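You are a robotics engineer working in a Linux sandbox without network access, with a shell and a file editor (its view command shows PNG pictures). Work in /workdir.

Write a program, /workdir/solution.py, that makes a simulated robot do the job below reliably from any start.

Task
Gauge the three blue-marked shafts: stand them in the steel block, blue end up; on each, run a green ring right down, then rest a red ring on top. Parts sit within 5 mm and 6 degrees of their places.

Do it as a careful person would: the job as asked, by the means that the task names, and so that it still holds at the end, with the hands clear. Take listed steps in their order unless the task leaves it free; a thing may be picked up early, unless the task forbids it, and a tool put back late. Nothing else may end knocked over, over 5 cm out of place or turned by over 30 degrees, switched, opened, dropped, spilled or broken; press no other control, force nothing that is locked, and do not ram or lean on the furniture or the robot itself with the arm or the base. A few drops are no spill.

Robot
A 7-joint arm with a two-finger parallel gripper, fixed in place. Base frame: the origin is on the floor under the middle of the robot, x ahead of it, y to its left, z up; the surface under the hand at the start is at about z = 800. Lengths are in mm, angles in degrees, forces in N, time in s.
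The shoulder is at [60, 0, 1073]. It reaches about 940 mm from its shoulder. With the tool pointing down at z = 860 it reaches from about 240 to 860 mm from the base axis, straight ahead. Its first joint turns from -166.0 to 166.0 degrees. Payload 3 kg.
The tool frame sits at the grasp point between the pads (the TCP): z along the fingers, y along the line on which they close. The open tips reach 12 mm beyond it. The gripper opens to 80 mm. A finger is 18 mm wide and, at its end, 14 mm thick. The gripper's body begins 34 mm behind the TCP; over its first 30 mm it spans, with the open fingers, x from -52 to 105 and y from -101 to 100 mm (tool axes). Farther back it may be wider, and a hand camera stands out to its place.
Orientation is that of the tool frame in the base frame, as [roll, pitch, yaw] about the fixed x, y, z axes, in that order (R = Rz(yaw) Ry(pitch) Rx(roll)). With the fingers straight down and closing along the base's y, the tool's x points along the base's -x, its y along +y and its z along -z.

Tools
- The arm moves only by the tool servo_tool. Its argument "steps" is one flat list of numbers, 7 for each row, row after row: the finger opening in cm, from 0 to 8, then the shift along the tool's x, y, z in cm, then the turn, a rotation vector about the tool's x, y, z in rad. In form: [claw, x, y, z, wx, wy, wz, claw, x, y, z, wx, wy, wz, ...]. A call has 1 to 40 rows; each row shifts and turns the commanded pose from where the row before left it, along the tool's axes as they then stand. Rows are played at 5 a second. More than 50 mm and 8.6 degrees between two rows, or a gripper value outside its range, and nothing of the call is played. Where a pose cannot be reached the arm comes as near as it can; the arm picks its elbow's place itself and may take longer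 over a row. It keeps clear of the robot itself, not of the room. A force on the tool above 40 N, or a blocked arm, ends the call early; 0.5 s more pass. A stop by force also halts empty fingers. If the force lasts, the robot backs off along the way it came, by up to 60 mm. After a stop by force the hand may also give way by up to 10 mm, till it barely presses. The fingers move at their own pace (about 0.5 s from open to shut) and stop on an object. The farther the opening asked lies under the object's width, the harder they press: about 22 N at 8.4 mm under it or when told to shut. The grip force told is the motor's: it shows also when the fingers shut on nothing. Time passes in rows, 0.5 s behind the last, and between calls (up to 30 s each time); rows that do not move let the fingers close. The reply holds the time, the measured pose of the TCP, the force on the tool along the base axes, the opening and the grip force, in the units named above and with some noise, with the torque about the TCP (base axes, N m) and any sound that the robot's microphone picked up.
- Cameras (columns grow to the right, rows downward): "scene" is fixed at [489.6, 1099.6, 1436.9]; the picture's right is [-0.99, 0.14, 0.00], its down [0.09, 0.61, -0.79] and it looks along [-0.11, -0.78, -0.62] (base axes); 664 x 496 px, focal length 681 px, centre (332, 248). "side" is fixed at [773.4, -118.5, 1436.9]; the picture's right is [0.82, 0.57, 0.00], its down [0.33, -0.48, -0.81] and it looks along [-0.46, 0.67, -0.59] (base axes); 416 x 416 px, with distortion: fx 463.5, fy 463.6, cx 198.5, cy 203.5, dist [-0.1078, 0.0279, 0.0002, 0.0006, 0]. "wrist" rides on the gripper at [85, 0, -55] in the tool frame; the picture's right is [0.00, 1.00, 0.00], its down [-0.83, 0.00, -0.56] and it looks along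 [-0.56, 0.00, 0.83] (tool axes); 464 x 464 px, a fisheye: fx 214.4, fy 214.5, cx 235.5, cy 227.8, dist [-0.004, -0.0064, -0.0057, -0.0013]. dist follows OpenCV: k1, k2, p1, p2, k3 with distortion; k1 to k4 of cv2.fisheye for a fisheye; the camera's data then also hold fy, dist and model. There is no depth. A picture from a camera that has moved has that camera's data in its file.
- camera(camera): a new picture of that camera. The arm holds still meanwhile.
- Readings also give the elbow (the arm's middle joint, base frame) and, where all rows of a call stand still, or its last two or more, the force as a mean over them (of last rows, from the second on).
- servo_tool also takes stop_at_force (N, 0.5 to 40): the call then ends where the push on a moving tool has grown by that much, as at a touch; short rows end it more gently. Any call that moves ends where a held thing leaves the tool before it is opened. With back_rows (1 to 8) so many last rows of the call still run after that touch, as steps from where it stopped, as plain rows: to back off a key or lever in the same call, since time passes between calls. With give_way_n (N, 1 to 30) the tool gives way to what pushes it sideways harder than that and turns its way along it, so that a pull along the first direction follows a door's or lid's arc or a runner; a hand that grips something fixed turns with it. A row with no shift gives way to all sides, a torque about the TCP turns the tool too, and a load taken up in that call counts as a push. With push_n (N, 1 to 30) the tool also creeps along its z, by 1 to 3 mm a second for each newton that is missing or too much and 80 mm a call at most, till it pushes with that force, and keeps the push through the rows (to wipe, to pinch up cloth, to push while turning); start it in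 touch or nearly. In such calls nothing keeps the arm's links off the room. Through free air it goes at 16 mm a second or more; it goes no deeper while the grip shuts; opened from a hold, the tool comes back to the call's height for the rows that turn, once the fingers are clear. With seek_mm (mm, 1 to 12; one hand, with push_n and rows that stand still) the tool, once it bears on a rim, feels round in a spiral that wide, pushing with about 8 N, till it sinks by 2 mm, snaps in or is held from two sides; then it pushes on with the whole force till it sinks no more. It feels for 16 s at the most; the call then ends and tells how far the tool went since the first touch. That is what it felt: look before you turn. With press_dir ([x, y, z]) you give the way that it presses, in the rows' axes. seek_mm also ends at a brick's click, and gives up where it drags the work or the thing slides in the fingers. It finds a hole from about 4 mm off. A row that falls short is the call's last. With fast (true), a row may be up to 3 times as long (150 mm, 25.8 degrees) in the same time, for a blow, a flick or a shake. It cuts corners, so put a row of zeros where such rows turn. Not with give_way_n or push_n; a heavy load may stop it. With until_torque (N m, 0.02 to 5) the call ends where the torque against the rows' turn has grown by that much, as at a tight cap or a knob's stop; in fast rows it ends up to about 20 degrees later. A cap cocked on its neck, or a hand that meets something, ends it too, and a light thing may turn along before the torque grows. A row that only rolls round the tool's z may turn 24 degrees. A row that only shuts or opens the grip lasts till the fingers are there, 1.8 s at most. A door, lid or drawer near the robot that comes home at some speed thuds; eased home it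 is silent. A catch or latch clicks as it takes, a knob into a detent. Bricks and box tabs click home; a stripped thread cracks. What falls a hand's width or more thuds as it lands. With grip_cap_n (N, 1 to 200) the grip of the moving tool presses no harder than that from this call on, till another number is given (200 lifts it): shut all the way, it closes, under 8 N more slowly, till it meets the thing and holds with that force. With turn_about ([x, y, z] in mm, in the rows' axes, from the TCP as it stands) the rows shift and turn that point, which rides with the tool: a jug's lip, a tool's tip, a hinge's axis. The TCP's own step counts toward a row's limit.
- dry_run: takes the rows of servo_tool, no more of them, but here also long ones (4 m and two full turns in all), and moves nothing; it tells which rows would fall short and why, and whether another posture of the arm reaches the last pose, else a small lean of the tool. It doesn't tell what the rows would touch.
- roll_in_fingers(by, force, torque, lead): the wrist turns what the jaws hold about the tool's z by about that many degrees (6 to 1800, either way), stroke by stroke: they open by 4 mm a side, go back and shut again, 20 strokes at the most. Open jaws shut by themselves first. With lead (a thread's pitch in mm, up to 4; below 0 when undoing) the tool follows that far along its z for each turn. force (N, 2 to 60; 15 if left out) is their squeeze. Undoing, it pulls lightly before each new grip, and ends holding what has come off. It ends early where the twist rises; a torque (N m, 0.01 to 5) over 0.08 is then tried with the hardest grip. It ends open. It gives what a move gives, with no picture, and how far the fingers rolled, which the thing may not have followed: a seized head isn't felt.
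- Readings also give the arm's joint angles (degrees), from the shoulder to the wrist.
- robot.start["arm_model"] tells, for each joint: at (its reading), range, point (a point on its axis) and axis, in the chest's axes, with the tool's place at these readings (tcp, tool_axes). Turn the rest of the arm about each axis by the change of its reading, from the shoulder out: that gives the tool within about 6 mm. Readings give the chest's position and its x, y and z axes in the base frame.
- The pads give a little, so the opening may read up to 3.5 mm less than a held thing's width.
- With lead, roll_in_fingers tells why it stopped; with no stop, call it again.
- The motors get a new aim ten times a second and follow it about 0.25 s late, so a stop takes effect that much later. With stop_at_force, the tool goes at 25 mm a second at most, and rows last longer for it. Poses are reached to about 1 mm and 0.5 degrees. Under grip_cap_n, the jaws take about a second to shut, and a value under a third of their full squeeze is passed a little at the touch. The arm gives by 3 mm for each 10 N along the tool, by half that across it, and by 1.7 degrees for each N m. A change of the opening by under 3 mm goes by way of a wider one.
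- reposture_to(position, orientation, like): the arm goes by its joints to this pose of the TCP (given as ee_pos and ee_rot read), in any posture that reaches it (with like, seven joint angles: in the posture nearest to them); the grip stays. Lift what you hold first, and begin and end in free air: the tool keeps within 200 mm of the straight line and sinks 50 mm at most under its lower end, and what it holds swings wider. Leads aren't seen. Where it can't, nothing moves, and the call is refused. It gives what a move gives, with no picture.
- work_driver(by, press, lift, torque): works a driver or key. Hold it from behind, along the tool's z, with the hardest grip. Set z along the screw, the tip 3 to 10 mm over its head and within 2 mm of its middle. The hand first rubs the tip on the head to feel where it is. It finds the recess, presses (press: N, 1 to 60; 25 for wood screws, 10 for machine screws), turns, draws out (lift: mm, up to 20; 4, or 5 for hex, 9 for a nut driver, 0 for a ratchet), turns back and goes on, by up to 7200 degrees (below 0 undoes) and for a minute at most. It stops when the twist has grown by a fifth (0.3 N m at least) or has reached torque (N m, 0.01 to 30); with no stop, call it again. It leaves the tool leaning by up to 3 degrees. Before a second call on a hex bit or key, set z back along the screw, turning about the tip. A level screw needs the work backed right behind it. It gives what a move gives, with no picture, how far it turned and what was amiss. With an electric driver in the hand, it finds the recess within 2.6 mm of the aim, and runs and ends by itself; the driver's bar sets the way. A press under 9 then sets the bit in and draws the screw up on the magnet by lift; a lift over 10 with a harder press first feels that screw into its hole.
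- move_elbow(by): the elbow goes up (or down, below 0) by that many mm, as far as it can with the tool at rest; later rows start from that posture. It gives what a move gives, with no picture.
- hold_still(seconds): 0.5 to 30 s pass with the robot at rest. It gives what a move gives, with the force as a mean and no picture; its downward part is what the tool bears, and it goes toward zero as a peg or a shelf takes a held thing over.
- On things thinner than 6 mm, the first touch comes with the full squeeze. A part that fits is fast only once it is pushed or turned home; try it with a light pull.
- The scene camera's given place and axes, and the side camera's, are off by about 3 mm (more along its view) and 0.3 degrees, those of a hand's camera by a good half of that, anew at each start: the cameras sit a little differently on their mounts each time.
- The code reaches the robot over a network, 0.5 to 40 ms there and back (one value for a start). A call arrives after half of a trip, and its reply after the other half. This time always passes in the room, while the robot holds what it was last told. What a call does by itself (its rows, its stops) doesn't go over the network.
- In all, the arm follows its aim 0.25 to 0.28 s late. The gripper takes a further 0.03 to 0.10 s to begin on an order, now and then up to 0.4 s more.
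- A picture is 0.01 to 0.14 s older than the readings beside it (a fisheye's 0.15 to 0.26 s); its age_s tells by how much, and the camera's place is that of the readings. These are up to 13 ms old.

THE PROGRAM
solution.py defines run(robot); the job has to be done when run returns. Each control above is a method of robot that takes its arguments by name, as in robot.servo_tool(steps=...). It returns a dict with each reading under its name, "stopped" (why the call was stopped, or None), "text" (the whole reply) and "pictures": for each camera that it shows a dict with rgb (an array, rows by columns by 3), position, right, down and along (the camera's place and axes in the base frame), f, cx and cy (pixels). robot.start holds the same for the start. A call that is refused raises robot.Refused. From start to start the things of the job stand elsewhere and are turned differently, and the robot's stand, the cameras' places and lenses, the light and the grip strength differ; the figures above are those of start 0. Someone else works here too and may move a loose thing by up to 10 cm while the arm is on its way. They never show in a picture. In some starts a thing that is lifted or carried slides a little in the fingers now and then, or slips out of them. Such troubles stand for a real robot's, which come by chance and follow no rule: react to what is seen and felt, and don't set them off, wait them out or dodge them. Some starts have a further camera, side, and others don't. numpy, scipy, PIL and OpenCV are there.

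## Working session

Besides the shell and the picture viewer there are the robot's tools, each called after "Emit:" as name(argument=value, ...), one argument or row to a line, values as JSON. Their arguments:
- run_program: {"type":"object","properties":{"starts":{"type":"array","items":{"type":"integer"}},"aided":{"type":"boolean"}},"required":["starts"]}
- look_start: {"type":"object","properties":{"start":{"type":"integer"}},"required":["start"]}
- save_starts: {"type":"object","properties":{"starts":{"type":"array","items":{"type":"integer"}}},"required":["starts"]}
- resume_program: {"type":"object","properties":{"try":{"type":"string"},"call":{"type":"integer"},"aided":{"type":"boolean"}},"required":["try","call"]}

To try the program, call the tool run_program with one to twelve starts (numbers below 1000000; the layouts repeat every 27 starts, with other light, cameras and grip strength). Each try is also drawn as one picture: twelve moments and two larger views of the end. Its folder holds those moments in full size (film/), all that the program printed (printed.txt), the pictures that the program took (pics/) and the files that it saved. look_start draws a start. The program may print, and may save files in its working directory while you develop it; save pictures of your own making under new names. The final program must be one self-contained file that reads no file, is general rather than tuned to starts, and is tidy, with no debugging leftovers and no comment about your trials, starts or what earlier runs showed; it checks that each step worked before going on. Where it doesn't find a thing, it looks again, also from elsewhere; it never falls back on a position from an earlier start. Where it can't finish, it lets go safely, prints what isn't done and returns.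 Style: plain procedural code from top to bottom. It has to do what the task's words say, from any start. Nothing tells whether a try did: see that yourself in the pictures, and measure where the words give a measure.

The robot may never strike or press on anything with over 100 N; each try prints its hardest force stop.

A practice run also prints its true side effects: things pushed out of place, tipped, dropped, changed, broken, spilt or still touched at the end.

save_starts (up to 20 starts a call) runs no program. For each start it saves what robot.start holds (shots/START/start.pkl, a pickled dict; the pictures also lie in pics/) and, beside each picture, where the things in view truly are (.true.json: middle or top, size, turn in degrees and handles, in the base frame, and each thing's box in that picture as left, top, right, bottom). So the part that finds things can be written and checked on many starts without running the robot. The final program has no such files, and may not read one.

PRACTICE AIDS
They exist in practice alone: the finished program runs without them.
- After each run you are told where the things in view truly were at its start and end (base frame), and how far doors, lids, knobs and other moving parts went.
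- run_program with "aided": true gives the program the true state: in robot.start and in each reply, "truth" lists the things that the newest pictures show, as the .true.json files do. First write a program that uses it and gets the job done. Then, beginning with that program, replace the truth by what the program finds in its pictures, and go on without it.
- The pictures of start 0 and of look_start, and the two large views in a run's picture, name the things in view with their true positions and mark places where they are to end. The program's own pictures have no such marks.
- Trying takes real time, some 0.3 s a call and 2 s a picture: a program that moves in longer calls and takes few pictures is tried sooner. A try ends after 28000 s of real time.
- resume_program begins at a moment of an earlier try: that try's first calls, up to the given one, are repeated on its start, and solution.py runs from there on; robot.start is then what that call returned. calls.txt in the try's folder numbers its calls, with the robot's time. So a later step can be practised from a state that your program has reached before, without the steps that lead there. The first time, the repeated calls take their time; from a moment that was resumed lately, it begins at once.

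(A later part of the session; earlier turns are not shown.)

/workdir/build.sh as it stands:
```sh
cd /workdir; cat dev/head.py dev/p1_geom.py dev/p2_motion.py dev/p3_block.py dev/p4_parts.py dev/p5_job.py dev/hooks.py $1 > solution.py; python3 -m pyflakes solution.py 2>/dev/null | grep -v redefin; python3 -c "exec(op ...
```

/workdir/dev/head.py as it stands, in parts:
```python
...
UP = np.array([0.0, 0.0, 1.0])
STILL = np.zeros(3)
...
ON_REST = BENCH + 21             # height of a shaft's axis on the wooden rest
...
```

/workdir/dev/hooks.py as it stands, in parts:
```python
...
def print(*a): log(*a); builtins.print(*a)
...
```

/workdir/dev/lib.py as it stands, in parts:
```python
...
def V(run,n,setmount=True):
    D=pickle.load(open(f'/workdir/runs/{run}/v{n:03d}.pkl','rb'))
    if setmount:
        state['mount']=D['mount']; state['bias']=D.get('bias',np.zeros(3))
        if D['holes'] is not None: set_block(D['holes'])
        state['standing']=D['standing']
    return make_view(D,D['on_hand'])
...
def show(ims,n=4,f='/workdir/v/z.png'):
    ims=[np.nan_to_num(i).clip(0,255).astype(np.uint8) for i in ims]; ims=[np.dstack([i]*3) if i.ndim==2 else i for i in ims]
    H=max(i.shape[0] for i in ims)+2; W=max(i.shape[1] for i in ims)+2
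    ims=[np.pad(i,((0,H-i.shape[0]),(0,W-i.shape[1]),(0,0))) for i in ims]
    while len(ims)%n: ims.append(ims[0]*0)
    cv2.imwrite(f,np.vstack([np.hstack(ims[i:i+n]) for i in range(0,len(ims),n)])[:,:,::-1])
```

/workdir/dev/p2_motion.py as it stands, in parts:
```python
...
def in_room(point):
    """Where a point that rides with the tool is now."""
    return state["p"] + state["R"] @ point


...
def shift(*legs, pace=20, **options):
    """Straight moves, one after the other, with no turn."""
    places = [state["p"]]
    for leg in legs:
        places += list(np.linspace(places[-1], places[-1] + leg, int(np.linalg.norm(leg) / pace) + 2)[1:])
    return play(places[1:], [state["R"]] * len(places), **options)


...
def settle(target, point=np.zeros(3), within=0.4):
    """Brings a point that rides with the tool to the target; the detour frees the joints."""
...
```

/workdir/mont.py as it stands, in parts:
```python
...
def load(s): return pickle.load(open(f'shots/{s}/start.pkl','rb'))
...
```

```bash
cd /workdir; cat dev/p5_job.py dev/hooks.py dev/lib.py
```

```text
# ---------------------------------------------------------------- picking up

def lookouts():
    """Yields views of the bench round the block, from one place after another."""
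    middle, ahead = state["holes"][1], level(state["normal"])
    for forward, aside, z, turn in [(-130, 0, 1010, 0), (-110, 200, 980, 0), (-110, -200, 980, 0),
                                    (60, 0, SAFE_Z, 0), (-200, 0, SAFE_Z, 90), (-200, 0, SAFE_Z, -90)]:
        place = middle + forward * ahead + aside * state["along"]
        travel(make_pose([*place[:2], z], state["normal"] + turn, 0))
        yield look()
        if aside < 0:
            yield look("scene")


def lower_onto(grasp):
    """Brings the open hand down to a grasp; False if something is in the way."""
    if not follow(between([pose(), at_height(grasp, grasp[2] + 25)], 6), stop_at_force=8):
        return False
    settle(grasp[:3] + 25 * UP, within=0.6)
    shift((grasp[2] - state["p"][2]) * UP, STILL, pace=3, stop_at_force=6)
    return state["p"][2] < grasp[2] + 2.5


def holding(width):
    return abs(state["gap"] - width) < 3.5


def measure_shaft(mark, way):
    """Looks at a lying shaft from two places; gives its middle and the way of its blue end, or None."""
    sights = []
    for aside in (70, 0):
        place = mark - 45 * way + aside * unit(np.cross(UP, way)) * np.sign(np.cross(way, mark)[2])
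        travel(make_pose([*place[:2], ON_REST + 120], bearing(way), -20))
        view = look()
        found = mark_near(view, mark, 30 if sights else 60)
        if found is None:
            return None
        sights.append((view, found))
        mark = found
    mark, miss = crossing(sights)
    if miss > 1.5 or not BENCH < mark[2] < BENCH + 90:
        return None
    best = np.array([bearing(way), 0.0])
    for span in (20, 3, 0.6):
        angles = best + np.stack(np.meshgrid(*[np.linspace(-span, span, 21)] * 2), -1).reshape(-1, 2)
        ways = np.array([frame(heading, pitch + 90)[:, 2] for heading, pitch in angles])
        score = sum(ridge(view, mark, ways) for view, _ in sights)
        best = angles[score.argmax()]
    log("   shaft", mark, miss, best, score.max())
    if score.max() < 0.24:
        return None
    if abs(mark[2] - ON_REST) < 2 and abs(best[1]) < 1.5:
        mark, best[1] = mark + ray(view, mark) * (ON_REST - mark[2]) / ray(view, mark)[2], 0
        best[0] += (lambda t: t[ridge(view, mark, np.array([level(best[0] + a) for a in t])).argmax()])(np.linspace(-1, 1, 41))
    way = frame(best[0], best[1] + 90)[:, 2]
    return mark - MARK * way, way


def pick_shaft():
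    """Takes up the lying shaft nearest to the block; gives its plain tip and way in the tool's axes."""
    set_fingers(80)
    for view in lookouts():
        shafts = find_shafts(view, state["holes"][1], 480)
        for mark, way in sorted(shafts, key=lambda s: -(s[0] - MARK * s[1]) @ level(state["normal"])):
            found = measure_shaft(mark, way)
            if found is None:
                continue
            middle, way = found
            pitch = np.degrees(np.arcsin(way[2]))
            grasp = make_pose([*middle[:2], max(middle[2] + 1, BENCH + 16)], bearing(way), SHAFT_TILT - 90 + pitch)
            log("   grasp", grasp, clearance(grasp, obstacles(), 26))
            state["opening"] = 26
            travel(at_height(grasp, grasp[2] + 70))
            if lower_onto(grasp):
                set_fingers(0)
                tip, up = in_hand(middle - SHAFT_HALF * way) * [1, 0, 1], unit(state["R"].T @ way * [1, 0, 1])
                look()
                if holding(10):
                    shift(15 * UP, pace=5)
                    shift(75 * UP, STILL)
                    look()
                    if abs(middle[2] - ON_REST) < 1:
                        state["low things"].append((middle + 3 * UP, way, 84, 22))
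                    return (tip, up) if holding(10) else None
                set_fingers(26)
            shift(100 * UP)
            return None
    raise GiveUp("no blue-marked shaft was found")


def measure_ring(colour, spot):
    """Looks at a ring from two places; gives its middle, or None."""
    sights = []
    for aside in (35, -35):
        heading = bearing(spot)
        travel(make_pose([*(spot + 25 * level(heading) + aside * level(heading + 90))[:2], BENCH + 135], heading, 0))
        view = look()
        found = nearest_to_ray([p for c, p in find_rings(view, spot, 45 if sights else 70) if c == colour], view, spot)
        bore = None if found is None else fit_dark_disc(view, found, 5.1)
        if bore is None:
            return None
        sights.append((view, bore))
        spot = bore
    face, miss = crossing(sights)
    log("   ring", face, miss)
    if miss > 1.5 or not BENCH + 7 < face[2] < BENCH + 55:
        return None
    if abs(face[2] - BENCH - 2 * RING_HALF) < 2.5:
        face = np.mean([p + ray(v, p) * (BENCH + 9.7 - p[2]) / ray(v, p)[2] for v, p in sights], 0) + 0.3 * UP
    return face - RING_HALF * UP


def choose_ring_grasp(middle, top):
    """The grasp of a ring that leaves most room, and with which the shaft's top can be reached."""
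    underside = np.array([[x, y, high[2]] for low, high in hand_boxes(RING_OPENING)[[0, 1, 4, 6, 7]]
                          for x in np.linspace(low[0] - 5, high[0] + 5, 4)
                          for y in np.linspace(low[1] - 3, high[1] + 3, 2 + int((high[1] - low[1]) / 15))])
    grasps, costs, points = [], [], obstacles()
    for tilt in (0, 9, 18):
        height = 12 * np.cos(np.radians(tilt)) + 9 * np.sin(np.radians(tilt)) + 1.2 - RING_HALF
        over_shaft = arm_at(make_pose(top + 22 * UP, state["normal"], tilt))[4]
        for turn in range(-105, 196, 15):
            heading = bearing(middle) + turn
            grasp = make_pose(middle + height * UP - height * np.tan(np.radians(tilt)) * level(heading), heading, tilt)
            column = [within_reach(at_height(grasp, z)) for z in (grasp[2], 870, 940, 1010)]
            room = min(clearance(q, points, RING_OPENING) for q in column)
            reach = max(over_shaft, arm_at(at_height(grasp, grasp[2] + 60))[4])
            grasps.append(grasp)
            costs.append(0.04 * tilt + 0.008 * abs(turn) + 0.04 * max(0, 22 - room) ** 2 + 0.5 * max(0, reach - MAX_REACH + 8))
    places = np.array([grasp[:3] + underside @ frame(*grasp[3:]).T for grasp in grasps])
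    places[..., 2] = np.maximum(places[..., 2] - 4, middle[2] - 2)
    doubt = (~seen_free(places)).sum(1)
    k = np.argmin(np.array(costs) + 0.5 * doubt)
    log("   ring grasp", grasps[k], costs[k], doubt[k])
    return grasps[k]


def pick_ring(colour, top):
    """Takes up a loose ring of this colour; gives its middle in the tool's axes and the tool's tilt."""
    set_fingers(80)
    for view in lookouts():
        spots = [p for c, p in find_rings(view, [*state["holes"][1][:2], BENCH + 2 * RING_HALF], 480) if c == colour]
        for spot in sorted(spots, key=lambda p: -np.linalg.norm(p - state["holes"][1])):
            if np.linalg.norm(spot - state["holes"][1]) > 480:
                continue
            middle = measure_ring(colour, spot)
            if middle is None:
                continue
            grasp = choose_ring_grasp(middle, top)
            state["opening"] = RING_OPENING
            travel(at_height(grasp, grasp[2] + 115))
            if lower_onto(grasp):
                set_fingers(0)
                held = in_hand(middle) * [1, 0, 1], pose()[4]
                look()
                if holding(32):
                    follow(between([pose(), within_reach(at_height(grasp, grasp[2] + 115))], 20))
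                    look()
                    return held if holding(32) else None
                set_fingers(RING_OPENING)
            follow(between([pose(), within_reach(at_height(grasp, grasp[2] + 115))]))
            return None
    raise GiveUp("no loose %s ring was found" % colour)


# ---------------------------------------------------------------- putting together

def feel_in(point, target, play_, spread, tries):
    """Lowers a held point at the target until it sinks in; after each touch it tries the likeliest place left."""
    spots = plan_grid(STILL, 3 * spread + play_, 0.1)
    chance = np.exp(-0.5 * (spots ** 2).sum(-1) / spread ** 2)
    for _ in range(tries):
        likely = cv2.GaussianBlur(chance, (0, 0), 7 * play_)
        aim = target + spots[np.unravel_index(likely.argmax(), likely.shape)]
        if in_room(point)[2] < target[2] + 1:
            shift((target[2] + 2 - in_room(point)[2]) * UP)
        settle(aim + 2 * UP, point, 0.35)
        shift((target[2] - 4.5 - in_room(point)[2]) * UP, pace=1, stop_at_force=4)
        landed = in_room(point) - target
        log("   feel", aim - target, landed)
        if landed[2] < -2.5:
            return True
        chance *= 1 - 0.85 * np.exp(-(((spots - landed)[..., :2] ** 2).sum(-1) / play_ ** 2) ** 2)
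    return False


def back_away():
    """Draws the open, tilted hand back from a shaft and up over the row."""
    here = pose()
    back = here + [*(-45 * level(here[3]) + 20 * UP), 0, 0]
    follow(between([here, back], 12) + between([back, at_height(back, SAFE_Z)]))


def stand_shaft(hole):
    held = pick_shaft()
    if held is None:
        return False
    tip, up = held
    heading, tilt = state["normal"] + 60, np.degrees(np.arctan2(-up[0], -up[2]))
    over = make_pose(hole + 40 * UP - frame(heading, tilt) @ tip, heading, tilt)
    here = pose()
    high = within_reach(at_height(here, SAFE_Z) + [0, 0, 0, 0, 25])
    follow(between([here, high, at_height(over, SAFE_Z) - [*(50 * level(heading)), 0, 0], over], 25))
    look()
    shift((hole[2] + 4 - in_room(tip)[2]) * UP, pace=4, stop_at_force=4)
    settle(hole + 3 * UP, tip)
    look()
    if not holding(10) or not feel_in(tip, hole, 0.5, 0.7, 25):
        raise GiveUp("a shaft does not go into its hole")
    for _ in range(3):
        shift((hole[2] - HOLE_DEPTH - 2 - in_room(tip)[2]) * UP, pace=2, stop_at_force=7)
        log("   depth", in_room(tip) - hole)
        if in_room(tip)[2] < hole[2] - HOLE_DEPTH + 1.5:
            break
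    look()
    set_fingers(34)
    state["standing"].append(hole)
    back_away()
    view = look()
    expected = hole + (SHAFT_HALF + MARK - HOLE_DEPTH) * UP
    mark = mark_near(view, expected, 30)
    print("   stood", None if mark is None else mark - expected)
    follow(between([pose(), make_pose(pose()[:3], heading, 15)]))
    return True


def place_ring(colour, hole):
    top = np.array([*hole[:2], SHAFT_TOP])
    held = pick_ring(colour, top)
    if held is None:
        return False
    middle, tilt = held
    heading = state["normal"] + np.clip((state["holes"][1] - hole) @ state["along"] / 3, -20, 20)
    bottom = middle - RING_HALF * frame(0, tilt).T @ UP
    travel(make_pose(top + 22 * UP - frame(heading, tilt) @ bottom, heading, tilt))
    look()
    if not holding(32):
        return False
    if not feel_in(bottom, top, 1.6, 1.2, 12):
        raise GiveUp("a ring does not go onto its shaft")
    shift((STEP_Z - 12 - in_room(bottom)[2]) * UP, pace=1.5, stop_at_force=4)
    log("   ring at", in_room(bottom) - top)
    if in_room(bottom)[2] > STEP_Z + 2:
        feel_in(bottom, np.array([*hole[:2], in_room(bottom)[2]]), 1.0, 1.0, 8)
        shift((STEP_Z - 12 - in_room(bottom)[2]) * UP, pace=1.5, stop_at_force=4)
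        log("   ring at", in_room(bottom) - top)
    if colour == "green":
        if in_room(bottom)[2] > STEP_Z - 3 and feel_in(bottom, np.array([*hole[:2], STEP_Z]), 1.0, 1.0, 8):
            shift((STEP_Z - 12 - in_room(bottom)[2]) * UP, pace=1.5, stop_at_force=4)
        set_fingers(0, grip_cap_n=3)
        centre = in_room(middle)
        swing = [make_pose(centre - frame(heading, t) @ middle, heading, t) for t in np.linspace(tilt, RING_TILT, 20)[1:]]
        follow(swing)
        centre = np.array([*hole[:2], 0])
        rows = [make_pose(centre + z * UP - frame(heading, RING_TILT) @ middle, heading, RING_TILT)
                for z in np.arange(in_room(middle)[2] - 5, BLOCK_TOP + 22, -5)]
        rows = [q for q in rows if arm_at(q)[3] > -30]
        follow(rows, stop_at_force=8)
        log("   let go at", in_room(middle) - hole)
        look()
        set_fingers(42, grip_cap_n=200)
        here = pose()
        follow(between([here, here + [*(-45 * level(heading) + 45 * UP), 0, 0]], 12))
        look()
        follow(between([pose(), at_height(pose(), SAFE_Z), make_pose([*pose()[:2], SAFE_Z], heading, 15)]))
    else:
        look()
        set_fingers(42)
        follow(between([pose(), at_height(pose(), SAFE_Z) - [*(20 * level(heading)), 0, 0]], 10))
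        look()
    return True


def run(robot):
    state.update({"robot": robot, "opening": 80, "mount": np.zeros(6), "bias": np.zeros(3),
                  "standing": [], "views": [], "low things": []})
    note(robot.start)
    try:
        find_block()
        for hole in state["holes"][::-1]:
            any(stand_shaft(hole) for _ in range(3))
        for colour in ("green", "red"):
            for hole in state["holes"]:
                any(place_ring(colour, hole) for _ in range(3))
        travel(make_pose(state["holes"][1] - 160 * level(state["normal"]) + 270 * UP, state["normal"], 10))
        look()
    except (GiveUp, robot.Refused) as reason:
        print("Not done:", reason)


# ---- development hooks (not part of the final program)
import pickle, sys, traceback
np.set_printoptions(suppress=True, precision=2, linewidth=220)
DEV = {"n": 0, "truth": {}}
import builtins
def log(*a):
    with open("log.txt", "a") as f: builtins.print(*a, file=f)
def print(*a): log(*a); builtins.print(*a)
def look(camera="wrist"):
    r = state["robot"].camera(camera=camera); P = r["pictures"][camera]
    if r.get("truth") is not None: DEV["last"] = r["truth"]
    who = sys._getframe(1).f_code.co_name
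    D = dict(P, p=state["p"], R=state["R"], truth=r.get("truth"), mount=state["mount"], bias=state["bias"], who=who, gap=state["gap"], on_hand=camera == "wrist", holes=state.get("holes"), standing=list(state["standing"]))
    pickle.dump(D, open("v%03d.pkl" % DEV["n"], "wb")); log("[pic %d %s %s]" % (DEV["n"], camera, who)); DEV["n"] += 1
    for t in r.get("truth") or []:
        c = np.array(t["centre"])
        if np.linalg.norm(c - state["p"]) < 60 and state["gap"] < 34 and ("ring" in t["name"] or "marked" in t["name"]): log("      truly in hand", t["name"], in_hand(c).round(1), c, t["yaw"], t["tilt"], t["foot_top_z"])
    view = make_view(P, camera == "wrist")
    if view["on_hand"]: state["views"] = state["views"][-39:] + [view]
    return view
_note = note
KNOWN = {'time_s','ee_pos','ee_rot','wrist_force','torque','finger_gap','finger_force','joint angles','stopped','text','pictures','elbow','chest position','chest axes','truth','arm_model',"joints allow a turn about the tool's z of",'mean force'}
def note(r):
    _note(r); DEV["c"] = DEV.get("c", -1) + 1
    f = sys._getframe(1); names = []
    while f and len(names) < 5: names.append(f.f_code.co_name); f = f.f_back
    log("  t%.0f c%d" % (r["time_s"], DEV["c"] + DEV["n"]), "<".join(n for n in names if n not in ("play", "run", "<module>"))[:44], pose().round(1), "F", state["force"], "gap", r["finger_gap"], [int(a) for a in r["joint angles"]], (r["stopped"] or "")[:60], [(k, str(r[k])[:90]) for k in r if k not in KNOWN and not k.startswith("stopped")] or "")
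    return r
def truth(name): return [t for t in DEV.get("last", []) if t["name"].startswith(name)]
import pickle,glob,os
for f in ['head','p1_geom','p2_motion','p3_block','p4_parts']:
    if os.path.exists(f'/workdir/dev/{f}.py'): exec(compile(open(f'/workdir/dev/{f}.py').read(),f,'exec'))
np.set_printoptions(suppress=True,precision=2,linewidth=220)
state['standing']=[]
def V(run,n,setmount=True):
    D=pickle.load(open(f'/workdir/runs/{run}/v{n:03d}.pkl','rb'))
    if setmount:
        state['mount']=D['mount']; state['bias']=D.get('bias',np.zeros(3))
        if D['holes'] is not None: set_block(D['holes'])
        state['standing']=D['standing']
    return make_view(D,D['on_hand'])
def NV(run): return len(glob.glob(f'/workdir/runs/{run}/v*.pkl'))
def T(v,name): return [t for t in v['truth'] if t['name'].startswith(name)]
def show(ims,n=4,f='/workdir/v/z.png'):
    ims=[np.nan_to_num(i).clip(0,255).astype(np.uint8) for i in ims]; ims=[np.dstack([i]*3) if i.ndim==2 else i for i in ims]
    H=max(i.shape[0] for i in ims)+2; W=max(i.shape[1] for i in ims)+2
    ims=[np.pad(i,((0,H-i.shape[0]),(0,W-i.shape[1]),(0,0))) for i in ims]
    while len(ims)%n: ims.append(ims[0]*0)
    cv2.imwrite(f,np.vstack([np.hstack(ims[i:i+n]) for i in range(0,len(ims),n)])[:,:,::-1])
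```

View /workdir/start0/pics/000_scene.png

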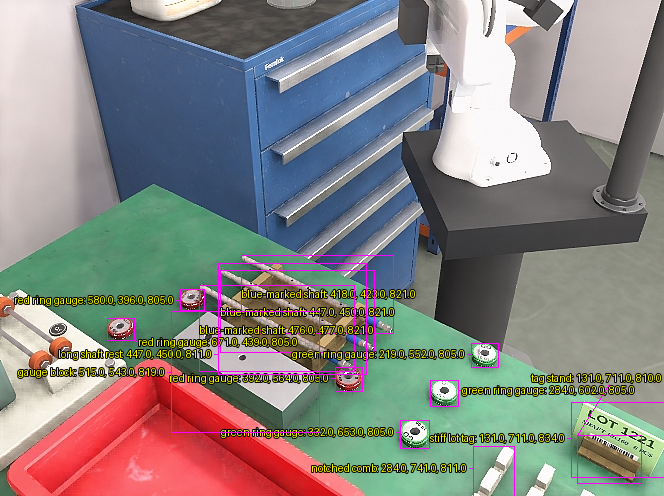

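```bash
cd /workdir; ls runs/015_start2 | head -50; grep -v "settle<\|feel_in" runs/015_start2/log.txt | cut -c1-190 | head -120; nproc
```

```text
calls.txt
film
film.png
log.txt
pics
printed.txt
solution.py
v000.pkl
v001.pkl
v002.pkl
v003.pkl
v004.pkl
v005.pkl
v006.pkl
v007.pkl
v008.pkl
v009.pkl
v010.pkl
v011.pkl
v012.pkl
v013.pkl
v014.pkl
v015.pkl
v016.pkl
v017.pkl
v018.pkl
v019.pkl
v020.pkl
v021.pkl
  t0 c0 _run_code<_run_module_as_main [ 440.3  203.6 1068.2    0.     0. ] F [-0.5  0.2  0.2] gap 79.9 [26, -19, 1, 140, 0, 59, 27]  
  t5 c1 follow<travel<measure_block<find_block [493.9 626.  937.8  45.5  -0.1] F [0.1  0.22 0.25] gap 79.9 [46, 48, 14, 66, -11, 66, 14]  
[pic 0 wrist measure_block]
  t9 c3 follow<travel<measure_block<find_block [459.6 618.4 891.7 120.5 -24.9] F [ 0.3  -0.1   0.09] gap 79.9 [54, 57, 15, 56, -33, 84, -47]  
[pic 1 wrist measure_block]
  t13 c5 follow<travel<measure_block<find_block [516.2 538.1 966.8 106.   44.6] F [-0.17 -0.15  0.03] gap 79.9 [-3, 42, 55, 106, 14, 27, -80]  
[pic 2 wrist measure_block]
  t16 c7 follow<travel<measure_block<find_block [539.6 571.9 931.6  45.4  24.9] F [ 0.24 -0.4  -0.05] gap 79.9 [55, 34, -5, 99, 2, 21, 4]  
[pic 3 wrist measure_block]
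  t18 c9 follow<travel<measure_block<find_block [593.1 523.1 908.5  45.6   0.2] F [0.14 0.04 0.25] gap 79.9 [47, 45, -4, 74, 3, 60, -2]  
[pic 4 wrist measure_block]
  t21 c11 follow<travel<measure_block<find_block [565.2 514.9 906.2 -24.7  -0.1] F [0.23 0.08 0.24] gap 79.9 [58, 42, -17, 83, 13, 57, 62]  
[pic 5 wrist measure_block]
  t23 c13 shift<set_fingers<pick_shaft<stand_shaft [565.2 514.9 906.1 -24.7  -0.1] F [ 0.2   0.07 -0.15] gap 79.9 [58, 42, -17, 83, 13, 57, 62]  
  t26 c14 follow<travel<lookouts<pick_shaft [ 424.3  451.1 1011.2   45.    -0.2] F [-0.21 -0.22  0.29] gap 79.9 [58, 9, -7, 116, 1, 55, 5]  
[pic 6 wrist lookouts]
  t31 c16 follow<travel<measure_shaft<pick_shaft [435.8 589.2 941.2 139.  -20.3] F [ 0.11 -0.12 -0.14] gap 79.9 [61, 36, 0, 84, -22, 65, -66]  
[pic 7 wrist measure_shaft]
  t33 c18 follow<travel<measure_shaft<pick_shaft [391.5 538.6 938.  139.  -19.9] F [-0.31 -0.63 -0.36] gap 79.9 [61, 25, 1, 103, -23, 58, -62]  
[pic 8 wrist measure_shaft]
   shaft [356.87 566.97 820.71] 0.11148325721291638 [139.06   0.06] 0.7641089
   grasp [432.21 501.73 822.   139.11 -34.  ] -0.604616138855846
  t35 c20 follow<travel<pick_shaft<stand_shaft [429.8 501.5 892.8 139.  -33.8] F [ 0.35 -0.3  -0.06] gap 25.5 [66, 30, -6, 104, -35, 58, -55]  
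  t38 c21 follow<lower_onto<pick_shaft<stand_shaft [432.6 500.7 847.9 139.  -34.1] F [ 0.19  0.   -0.13] gap 25.5 [66, 35, -6, 103, -36, 55, -52]  
  t44 c25 shift<lower_onto<pick_shaft<stand_shaft [431.6 501.5 821.7 139.  -34.1] F [-0.6 -0.1  0.8] gap 25.5 [66, 38, -6, 102, -37, 53, -51]  
  t46 c26 shift<set_fingers<pick_shaft<stand_shaft [431.6 501.5 821.7 139.  -34.1] F [-0.22 -0.21  0.18] gap 9.5 [66, 38, -5, 102, -37, 53, -51]  
[pic 9 wrist pick_shaft]
      truly in hand blue-marked shaft [-2.2 39.6 -0.5] [404. 473. 821.] -41.0 10 [815.0, 827.0]
      truly in hand blue-marked shaft [-1.   0.   0.1] [431. 502. 821.] -41.0 34 [814.0, 828.0]
  t47 c28 shift<pick_shaft<stand_shaft<<genexpr> [432.2 502.5 836.4 139.  -34.1] F [-0.3 -0.5 -1.2] gap 9.5 [66, 36, -5, 102, -37, 55, -52]  
  t48 c29 shift<pick_shaft<stand_shaft<<genexpr> [431.5 499.5 910.7 138.9 -34.2] F [ 0.3 -0.8 -1.7] gap 9.5 [65, 28, -4, 104, -36, 61, -56]  
[pic 10 wrist pick_shaft]
      truly in hand blue-marked shaft [-1.  -0.1  0.2] [431. 500. 910.] -41.0 34 [903.0, 917.0]
  t55 c31 follow<stand_shaft<<genexpr> [ 473.9  582.4 1004.3  105.4   56. ] F [-0.35  0.61 -1.61] gap 9.5 [40, 25, 8, 103, 74, 43, -112]  
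[pic 11 wrist stand_shaft]
      truly in hand blue-marked shaft [-0.9 -0.3  0.1] [ 474.  583. 1005.] 157.0 90 [880.0, 1130.0]
  t57 c33 shift<stand_shaft<<genexpr> [474.  584.3 966.2 105.4  56.1] F [ 0.1 -0.6 -1.9] gap 9.5 [39, 29, 9, 103, 76, 42, -116]  
[pic 12 wrist stand_shaft]
      truly in hand blue-marked shaft [-1.3  0.3  0.7] [476. 584. 966.] 155.0 90 [841.0, 1091.0]
   feel [0. 0. 0.] [-0.38  0.35 -4.01]
  t74 c46 shift<stand_shaft<<genexpr> [476.  580.7 932.4 105.5  56.1] F [-2.3  0.2  5.3] gap 9.5 [40, 32, 8, 102, 79, 42, -120]  
   depth [  0.01  -0.94 -30.91]
[pic 13 wrist stand_shaft]
      truly in hand blue-marked shaft [-1.2 -0.3  0.7] [476. 582. 933.] 131.0 90 [808.0, 1058.0]
  t77 c48 shift<set_fingers<stand_shaft<<genexpr> [475.8 580.8 932.4 105.4  56.1] F [ 0.06 -0.04 -0.04] gap 33.7 [40, 32, 8, 102, 79, 41, -120]  
  t80 c49 follow<back_away<stand_shaft<<genexpr> [ 485.4  536.9 1091.8  105.3   56. ] F [-0.2  -0.32  0.61] gap 33.7 [37, 14, 6, 107, 68, 50, -105]  
[pic 14 wrist stand_shaft]
   stood [ 0.15 -0.41 -3.18]
  t82 c51 follow<stand_shaft<<genexpr> [ 486.7  537.5 1092.5  105.    15. ] F [-0.03 -0.26  0.26] gap 33.7 [49, 19, 0, 92, 14, 60, -62]  
  t84 c52 shift<set_fingers<pick_shaft<stand_shaft [ 486.7  537.5 1092.6  105.    15. ] F [ 0.21 -0.18  0.01] gap 80.1 [49, 19, 0, 92, 14, 60, -62]  
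  t87 c53 follow<travel<lookouts<pick_shaft [ 422.8  451.8 1012.6   44.9   -0.2] F [-0.49 -0.2  -0.38] gap 80.1 [57, 8, -6, 116, 1, 55, 5]  
[pic 15 wrist lookouts]
  t93 c55 follow<travel<measure_shaft<pick_shaft [407.2 560.2 939.9 139.3 -19.9] F [-0.12  0.46 -0.6 ] gap 80.1 [64, 29, -1, 96, -21, 60, -64]  
[pic 16 wrist measure_shaft]
  t98 c57 follow<travel<measure_shaft<pick_shaft [362.2 510.2 939.8 138.8 -19.9] F [-0.05  0.47 -0.45] gap 80.1 [65, 19, -1, 112, -22, 56, -60]  
[pic 17 wrist measure_shaft]
   shaft [328.93 538.28 820.07] 0.03191239521725766 [139.18  -2.06] 0.7604152
   grasp [404.18 473.28 824.65 139.18 -36.06] 1.1402972955148343
  t102 c59 follow<travel<pick_shaft<stand_shaft [402.9 472.9 896.2 139.2 -36.3] F [ 0.06  0.46 -0.49] gap 26.4 [65, 25, -3, 112, -40, 59, -50]  
  t105 c60 follow<lower_onto<pick_shaft<stand_shaft [404.8 472.1 850.3 139.2 -36. ] F [ 0.25 -0.36 -0.01] gap 26.4 [65, 30, -3, 111, -41, 55, -47]  
  t110 c63 shift<lower_onto<pick_shaft<stand_shaft [404.3 472.9 825.8 139.1 -36. ] F [ 0.  -0.5  0.3] gap 26.4 [65, 33, -3, 110, -42, 53, -45]  
  t112 c64 shift<set_fingers<pick_shaft<stand_shaft [404.3 473.  825.7 139.1 -36. ] F [-0.18  0.08 -0.11] gap 9.6 [65, 33, -3, 110, -42, 53, -45]  
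[pic 18 wrist pick_shaft]
      truly in hand blue-marked shaft [-4.8 40.4  2.5] [376. 444. 821.] -41.0 15 [815.0, 827.0]
      truly in hand blue-marked shaft [-2.9  0.2  3.7] [404. 473. 821.] -41.0 11 [815.0, 827.0]
  t113 c66 shift<pick_shaft<stand_shaft<<genexpr> [404.3 473.6 839.2 139.1 -36. ] F [-0.9  0.3 -0.8] gap 9.6 [65, 31, -3, 111, -42, 55, -46]  
  t115 c67 shift<pick_shaft<stand_shaft<<genexpr> [404.6 473.1 913.9 139.1 -36. ] F [ 0.3  0.5 -1.3] gap 9.6 [64, 23, -1, 111, -39, 61, -51]  
[pic 19 wrist pick_shaft]
      truly in hand blue-marked shaft [-3.7 -0.3  3.4] [404. 474. 909.] -41.0 11 [903.0, 915.0]
  t121 c69 follow<stand_shaft<<genexpr> [ 514.   539.7 1003.4  104.9   56.1] F [-0.04  0.29 -1.53] gap 9.6 [39, 24, 2, 104, 74, 49, -114]  
[pic 20 wrist stand_shaft]
      truly in hand blue-marked shaft [-3.  -0.1  3.3] [ 513.  544. 1004.] 106.0 92 [879.0, 1129.0]
  t123 c71 shift<stand_shaft<<genexpr> [514.4 539.3 966.8 104.9  56.2] F [ 1.4 -0.3 -1.1] gap 9.6 [38, 28, 3, 103, 76, 47, -118]  
[pic 21 wrist stand_shaft]
      truly in hand blue-marked shaft [-3.6 -0.1  3.2] [514. 545. 966.] 106.0 92 [841.0, 1091.0]
   feel [0. 0. 0.] [-0.12 -0.69 -0.55]
   feel [0.  0.2 0. ] [ 0.72  0.48 -0.45]
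   feel [-0.2  0.2  0. ] [-0.04  0.39 -0.65]
   feel [-0.5  0.   0. ] [-0.66  0.25 -0.45]
   feel [ 0.4 -0.3  0. ] [-0.45  1.31 -0.44]
   feel [ 0.4 -0.3  0. ] [ 0.35 -0.19 -0.44]
   feel [-0.7 -0.4  0. ] [-1.45  0.31 -0.64]
   feel [-0.6 -0.4  0. ] [-0.25 -1.09 -0.54]
   feel [-0.6 -0.3  0. ] [-0.75 -0.39 -0.64]
   feel [ 0.8 -0.5  0. ] [ 0.95 -0.49 -0.44]
   feel [0.2 0.9 0. ] [ 0.65  0.31 -0.44]
   feel [0.1 0.9 0. ] [-0.45  0.81 -0.54]
   feel [0.3 1.  0. ] [ 1.06  1.34 -0.54]
   feel [ 0.5 -0.9  0. ] [-0.45 -1.09 -0.24]
   feel [0.3 1.  0. ] [ 0.43  1.87 -0.54]
   feel [ 0.5 -0.9  0. ] [-0.03 -0.26 -0.34]
   feel [0.3 1.  0. ] [ 1.15 -0.49 -0.54]
   feel [0.3 1.  0. ] [ 0.82  1.43 -0.54]
   feel [ 0.5 -1.   0. ] [ 1.85 -0.99 -0.54]
   feel [ 0.5 -1.   0. ] [ 0.47 -1.76 -0.64]
   feel [0.2 0.9 0. ] [ 0.79  0.92 -0.44]
   feel [ 0.5 -0.9  0. ] [ 0.69 -0.88 -0.64]
   feel [0.1 0.9 0. ] [-0.45  1.31 -0.54]
   feel [0.2 0.9 0. ] [ 0.33  0.67 -0.44]
   feel [-1.1 -0.4  0. ] [-0.75  0.81 -0.54]
Not done: a shaft does not go into its hole
2
```

```bash
cd /workdir; cat > /tmp/a.py <<'E'
exec(open('/workdir/dev/lib.py').read())
show([V('015_start2',n)['img'] for n in (10,11,12,20,21,14)],3)
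E
python3 /tmp/a.py
```

```text
(no output)
```

View /workdir/v/z.png

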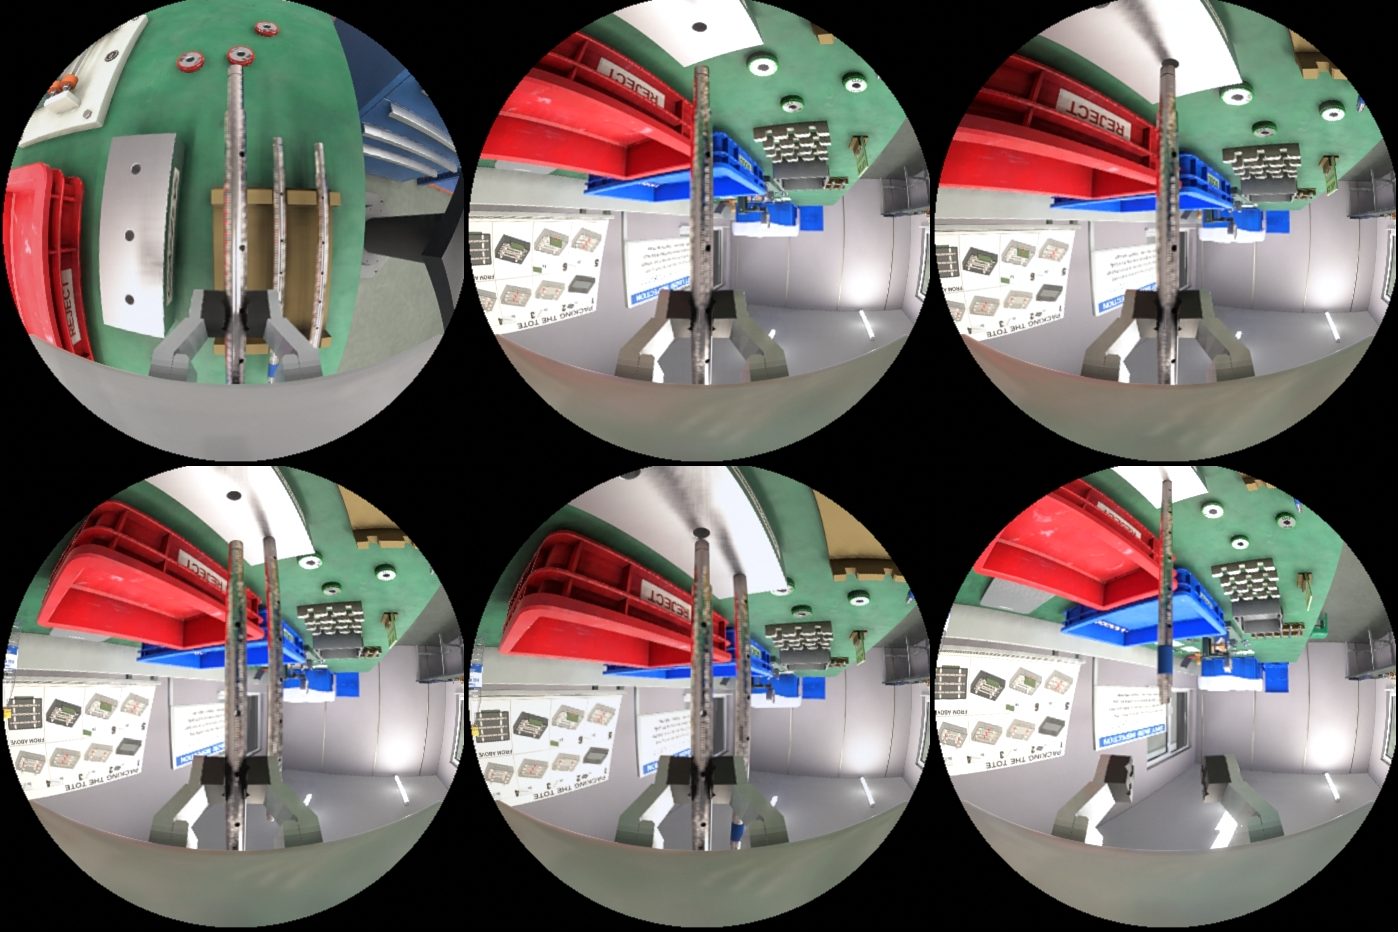

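```bash
cd /workdir; python3 -c "
import pickle
s=pickle.load(open('shots/2/start.pkl','rb'))
am=s['arm_model']; print(am if not isinstance(am,dict) else {k:v for k,v in am.items()})
print([k for k in s])
"; sed -n '/pic 21/,$p' runs/015_start2/log.txt | cut -c1-150 | head -48; cat runs/015_start2/calls.txt | sed -n '72,80p' | cut -c1-400
```

```text
{'at': [26.42, -19.83, 1.64, 140.2, 0.65, 59.63, 27.62], 'range': [[-164.0, 164.0], [-99.0, 99.0], [-164.0, 164.0], [6.0, 174.0], [-164.0, 164.0], [-33.0, 179.0], [-209.0, 119.0]], 'point': [[60.0, 0.0, 0.0], [60.0, 0.0, 0.0], [-36.0, -47.7, 297.3], [32.4, -11.1, 325.2], [362.4, 162.8, 202.2], [362.4, 162.8, 202.2], [440.4, 203.6, 95.2]], 'axis': [[0.0, 0.0, 1.0], [-0.445, 0.8955, 0.0], [-0.3037, -0.1509, 0.9407], [-0.4689, 0.8832, -0.0097], [0.7642, 0.4002, -0.5058], [-0.4639, 0.8859, 0.0], [-0.0002, -0.0001, -1.0]], 'slides': [False, False, False, False, False, False, False], 'tcp': [440.4, 203.6, -4.8], 'tool_axes': [[-1.0, -0.0003, 0.0002], [-0.0003, 1.0, -0.0001], [-0.0002, -0.0001, -1.0]]}
['stopped', 'text', 'time_s', 'ee_pos', 'ee_rot', 'wrist_force', 'torque', 'finger_gap', 'finger_force', 'joint angles', 'elbow', 'chest position', 'chest axes', 'pictures', 'arm_model']
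[pic 21 wrist stand_shaft]
      truly in hand blue-marked shaft [-3.6 -0.1  3.2] [514. 545. 966.] 106.0 92 [841.0, 1091.0]
  t130 c78 shift<settle<feel_in<stand_shaft [515.1 542.  964.7 104.9  56.2] F [-0.1  0.1 -1.4] gap 9.6 [38, 28, 3, 103, 76, 47, -118]  
  t131 c79 shift<settle<feel_in<stand_shaft [515.  540.8 965.3 104.9  56.2] F [ 0.1 -0.3 -1.1] gap 9.6 [38, 28, 3, 103, 76, 47, -118]  
  t134 c80 shift<feel_in<stand_shaft<<genexpr> [515.1 540.2 962.1 104.9  56.1] F [ 0.5 -0.2  1.2] gap 9.6 [40, 28, 1, 103, 77, 48, -119] stopped in ro
   feel [0. 0. 0.] [-0.12 -0.69 -0.55]
  t134 c81 shift<feel_in<stand_shaft<<genexpr> [516.3 540.4 963.7 104.9  56.1] F [-1.1  0.1 -1.3] gap 9.6 [40, 28, 1, 103, 77, 48, -119]  
  t135 c82 shift<settle<feel_in<stand_shaft [513.8 541.6 965.3 104.9  56.1] F [-1.  -0.4 -1.8] gap 9.6 [40, 28, 2, 103, 77, 48, -118]  
  t136 c83 shift<settle<feel_in<stand_shaft [515.  540.7 965.8 104.8  56.2] F [-0.2 -0.1 -1.2] gap 9.6 [40, 28, 1, 103, 77, 48, -118]  
  t138 c84 shift<settle<feel_in<stand_shaft [515.1 541.8 964.1 104.8  56.1] F [ 0.   0.  -1.2] gap 9.6 [40, 28, 2, 103, 77, 48, -118]  
  t139 c85 shift<settle<feel_in<stand_shaft [514.1 540.8 965.3 104.8  56.1] F [ 0.6 -0.3 -1.2] gap 9.6 [40, 28, 2, 103, 77, 48, -118]  
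  t140 c86 shift<settle<feel_in<stand_shaft [515.5 539.9 965.2 104.9  56.1] F [ 0.   0.6 -2.2] gap 9.6 [40, 28, 1, 103, 77, 48, -118]  
  t142 c87 shift<feel_in<stand_shaft<<genexpr> [515.7 541.3 962.2 104.9  56.1] F [ 0.4 -0.5 -0.1] gap 9.6 [40, 28, 2, 103, 77, 48, -119] stopped in ro
   feel [0.  0.2 0. ] [ 0.72  0.48 -0.45]
  t143 c88 shift<feel_in<stand_shaft<<genexpr> [515.5 541.5 964.6 104.9  56.1] F [ 0.   0.  -1.9] gap 9.6 [40, 28, 2, 103, 77, 48, -118]  
  t144 c89 shift<settle<feel_in<stand_shaft [515.2 540.5 964.4 104.8  56.1] F [-1.2 -0.1 -1.7] gap 9.6 [40, 28, 2, 103, 77, 48, -118]  
  t145 c90 shift<settle<feel_in<stand_shaft [514.  540.8 965.  104.8  56.1] F [-0.4  0.4 -1.5] gap 9.6 [40, 28, 2, 103, 77, 48, -119]  
  t146 c91 shift<settle<feel_in<stand_shaft [515.  540.8 964.1 104.8  56.1] F [-0.6  0.4 -1.5] gap 9.6 [40, 28, 2, 103, 77, 48, -119]  
  t148 c92 shift<feel_in<stand_shaft<<genexpr> [515.  541.  962.  104.9  56.2] F [-0.5 -0.1  1. ] gap 9.6 [40, 28, 2, 103, 77, 48, -119] stopped in ro
   feel [-0.2  0.2  0. ] [-0.04  0.39 -0.65]
  t149 c93 shift<feel_in<stand_shaft<<genexpr> [515.  541.  964.2 104.9  56.1] F [-1.2 -0.5 -0.3] gap 9.6 [40, 28, 2, 103, 76, 48, -118]  
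  t150 c94 shift<settle<feel_in<stand_shaft [514.7 540.1 966.7 104.9  56.2] F [-0.4 -0.4 -1.2] gap 9.6 [40, 28, 2, 103, 76, 48, -118]  
  t151 c95 shift<settle<feel_in<stand_shaft [514.7 540.6 965.3 104.9  56.1] F [ 0.3 -0.5 -1.3] gap 9.6 [40, 28, 2, 103, 76, 48, -118]  
  t153 c96 shift<feel_in<stand_shaft<<genexpr> [514.5 540.9 962.2 104.9  56.2] F [0.  1.  0.1] gap 9.6 [40, 28, 2, 103, 77, 48, -119] stopped in row 7
   feel [-0.5  0.   0. ] [-0.66  0.25 -0.45]
  t154 c97 shift<feel_in<stand_shaft<<genexpr> [515.6 540.7 964.4 104.9  56.1] F [-0.3 -0.3 -1.9] gap 9.6 [40, 28, 2, 103, 76, 48, -118]  
  t156 c98 shift<feel_in<stand_shaft<<genexpr> [514.7 541.5 962.2 104.9  56.4] F [-0.5  0.4 -0.2] gap 9.6 [39, 28, 2, 103, 77, 48, -119] stopped in ro
   feel [ 0.4 -0.3  0. ] [-0.45  1.31 -0.44]
  t156 c99 shift<feel_in<stand_shaft<<genexpr> [514.9 540.3 964.6 104.9  56.4] F [ 0.5 -0.8 -1.3] gap 9.6 [39, 28, 2, 103, 77, 48, -119]  
  t158 c100 shift<settle<feel_in<stand_shaft [516.  540.6 964.9 104.8  56.4] F [-0.1 -0.2 -1.2] gap 9.6 [39, 28, 2, 103, 76, 48, -119]  
  t159 c101 shift<settle<feel_in<stand_shaft [515.8 540.4 964.7 104.9  56.4] F [ 0.5  0.1 -1.7] gap 9.6 [39, 28, 2, 103, 76, 48, -119]  
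  t160 c102 shift<settle<feel_in<stand_shaft [515.7 540.7 963.9 104.9  56.4] F [-0.5 -0.4 -1. ] gap 9.6 [39, 28, 2, 103, 77, 48, -119]  
  t161 c103 shift<settle<feel_in<stand_shaft [515.6 539.8 964.7 104.8  56.4] F [ 0.   0.2 -1.5] gap 9.6 [39, 28, 2, 103, 77, 48, -119]  
  t163 c104 shift<feel_in<stand_shaft<<genexpr> [515.5 540.  962.2 104.9  56.4] F [0. 1. 1.] gap 9.6 [39, 28, 2, 103, 77, 48, -119] stopped in row 6: 
   feel [ 0.4 -0.3  0. ] [ 0.35 -0.19 -0.44]
  t164 c105 shift<feel_in<stand_shaft<<genexpr> [515.1 539.8 964.1 104.9  56.4] F [ 0.5  0.5 -0.5] gap 9.6 [39, 28, 2, 103, 77, 48, -119]  
  t165 c106 shift<settle<feel_in<stand_shaft [514.3 540.2 965.2 104.9  56.4] F [-0.5  0.2 -1.6] gap 9.6 [39, 28, 2, 103, 77, 48, -119]  
  t166 c107 shift<settle<feel_in<stand_shaft [515.3 539.5 964.5 104.8  56.4] F [ 0.4 -0.1 -2.5] gap 9.6 [39, 28, 2, 103, 76, 48, -119]  
  t167 c108 shift<settle<feel_in<stand_shaft [514.2 538.3 964.8 104.9  56.4] F [-0.5 -0.1 -1.6] gap 9.6 [39, 28, 3, 104, 77, 48, -119]  
  t168 c109 shift<settle<feel_in<stand_shaft [515.4 539.9 964.9 104.9  56.4] F [-0.3  0.3 -0.5] gap 9.6 [39, 28, 3, 103, 76, 48, -119]  
  t169 c110 shift<settle<feel_in<stand_shaft [513.6 539.9 964.6 104.9  56.4] F [ 0.3 -0.2 -1.8] gap 9.6 [39, 28, 3, 103, 77, 48, -119]  
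  t171 c111 shift<feel_in<stand_shaft<<genexpr> [513.7 540.5 962.  104.9  56.4] F [-0.5 -0.3 -0.6] gap 9.6 [39, 28, 3, 103, 77, 48, -119] stopped in r
   feel [-0.7 -0.4  0. ] [-1.45  0.31 -0.64]
  t172 c112 shift<feel_in<stand_shaft<<genexpr> [513.7 540.2 964.8 104.9  56.4] F [ 0.5 -0.1 -0.8] gap 9.6 [39, 28, 3, 103, 77, 48, -119]  
  t173 c113 shift<settle<feel_in<stand_shaft [515.  539.  965.3 104.8  56.4] F [ 0.4  0.1 -0.8] gap 9.6 [39, 28, 3, 103, 76, 48, -119]  
  t174 c114 shift<settle<feel_in<stand_shaft [513.6 540.3 964.8 104.9  56.4] F [-0.4 -0.1 -1.7] gap 9.6 [39, 28, 3, 103, 77, 48, -119]  
  t175 c115 shift<settle<feel_in<stand_shaft [514.6 540.7 964.4 104.9  56.4] F [ 1.4  0.3 -1.5] gap 9.6 [39, 28, 3, 103, 76, 48, -119]  
  t176 c116 shift<settle<feel_in<stand_shaft [514.8 539.9 965.4 104.9  56.4] F [-0.5 -0.3 -1.3] gap 9.6 [39, 28, 3, 103, 76, 48, -119]  
72 124.3 s servo_tool
73 125.5 s servo_tool
74 126.7 s servo_tool
75 127.8 s servo_tool
76 129.0 s servo_tool
77 129.0 s camera
78 130.2 s servo_tool
79 131.3 s servo_tool
80 133.5 s servo_tool
```

```bash
cd /workdir; python3 - <<'E'
import re
s=open('dev/p5_job.py').read()
s=s.replace("if abs(mark[2] - ON_REST) < 2 and abs(best[1]) < 1.5:","if abs(mark[2] - ON_REST) < 2.5 and abs(best[1]) < 4:")
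s=s.replace('''        if in_room(point)[2] < target[2] + 1:
            shift((target[2] + 2 - in_room(point)[2]) * UP)
        settle(aim + 2 * UP, point, 0.35)
        shift((target[2] - 4.5 - in_room(point)[2]) * UP, pace=1, stop_at_force=4)
''','''        rise = (target[2] + 3 - in_room(point)[2]) * UP
        shift(rise, (aim - in_room(point)) * [1, 1, 0], STILL, *[-1.25 * UP] * 6, pace=5, stop_at_force=4)
''')
s=s.replace('''    settle(hole + 3 * UP, tip)
''','')
s=s.replace('state["normal"] + 60, np.degrees','state["normal"] + 50, np.degrees')
open('dev/p5_job.py','w').write(s)
E
sh build.sh
```

```text
(no output)
```

Emit:
run_program(
  starts=[2],
  aided=true,
)

```text
start 2: the program ran to its end; ended at 530 s after 275 calls; force stops 0; side effects: none; picture: runs/016_start2/film.png
truly, at the start (base frame, mm): blue-marked shaft middle [376.0, 444.0, 821.0], turned -41.0 degrees; blue-marked shaft middle [404.0, 473.0, 821.0], turned -41.0 degrees; blue-marked shaft middle [431.0, 502.0, 821.0], turned -41.0 degrees; green ring gauge middle [325.0, 682.0, 805.0], turned -108.0 degrees; green ring gauge middle [297.0, 593.0, 805.0], turned -133.0 degrees; green ring gauge middle [398.0, 633.0, 805.0], turned -65.0 degrees; red ring gauge middle [611.0, 335.0, 805.0], turned -84.0 degrees; red ring gauge middle [645.0, 384.0, 805.0], turned 115.0 degrees; red ring gauge middle [639.0, 263.0, 805.0], turned -123.0 degrees; long shaft rest middle [404.0, 473.0, 811.0], turned -41.0 degrees; gauge block middle [515.0, 543.0, 819.0], turned -45.0 degrees
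truly, at the end (base frame, mm): blue-marked shaft middle [554.0, 504.0, 933.0], turned 161.0 degrees; blue-marked shaft middle [514.0, 543.0, 933.0], turned 82.0 degrees; blue-marked shaft middle [475.0, 583.0, 933.0], turned -108.0 degrees; green ring gauge middle [554.0, 504.0, 843.0], turned -131.0 degrees; green ring gauge middle [515.0, 543.0, 843.0], turned 180.0 degrees; green ring gauge middle [475.0, 582.0, 843.0], turned -42.0 degrees; red ring gauge middle [514.0, 543.0, 1050.0], turned -67.0 degrees; red ring gauge middle [475.0, 583.0, 1050.0], turned 66.0 degrees; red ring gauge middle [554.0, 504.0, 1051.0], turned -67.0 degrees; long shaft rest middle [403.0, 473.0, 811.0], turned -41.0 degrees; gauge block middle [515.0, 543.0, 819.0], turned -45.0 degrees; reject crate middle [572.0, 729.0, 837.0], turned -45.0 degrees; idle roller middle [765.0, 468.0, 850.0], turned to 0.0 degrees (shut 0.0, open 360.0); power key of the roller stand middle [744.0, 447.0, 821.0], slid to -0.0 (shut 0.0, open 2.0); notched comb middle [284.0, 741.0, 811.0], turned -45.0 degrees
truly, parts that move: idle roller turns from 0 (shut) to 360 (open) degrees: 0 at the start, 0 to 0 on the way, 0 at the end; power key of the roller stand slides from 0 (shut) to 2 (open) mm: -0 at the start, -0 to -0 on the way, -0 at the end; right bench drawer slides from 0 (shut) to 340 (open) mm: 0 at the start, 0 to 0 on the way, 0 at the end; driven roller turns from 0 (shut) to 360 (open) degrees: 0 at the start, 0 to 0 on the way, 0 at the end; digital scale tare button slides from 0 (shut) to 2 (open) mm: -0 at the start, -0 to -0 on the way, -0 at the end
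   stood None
   stood [-26.73  -2.49   1.97]
   stood [-26.96  -2.03   2.41]
```

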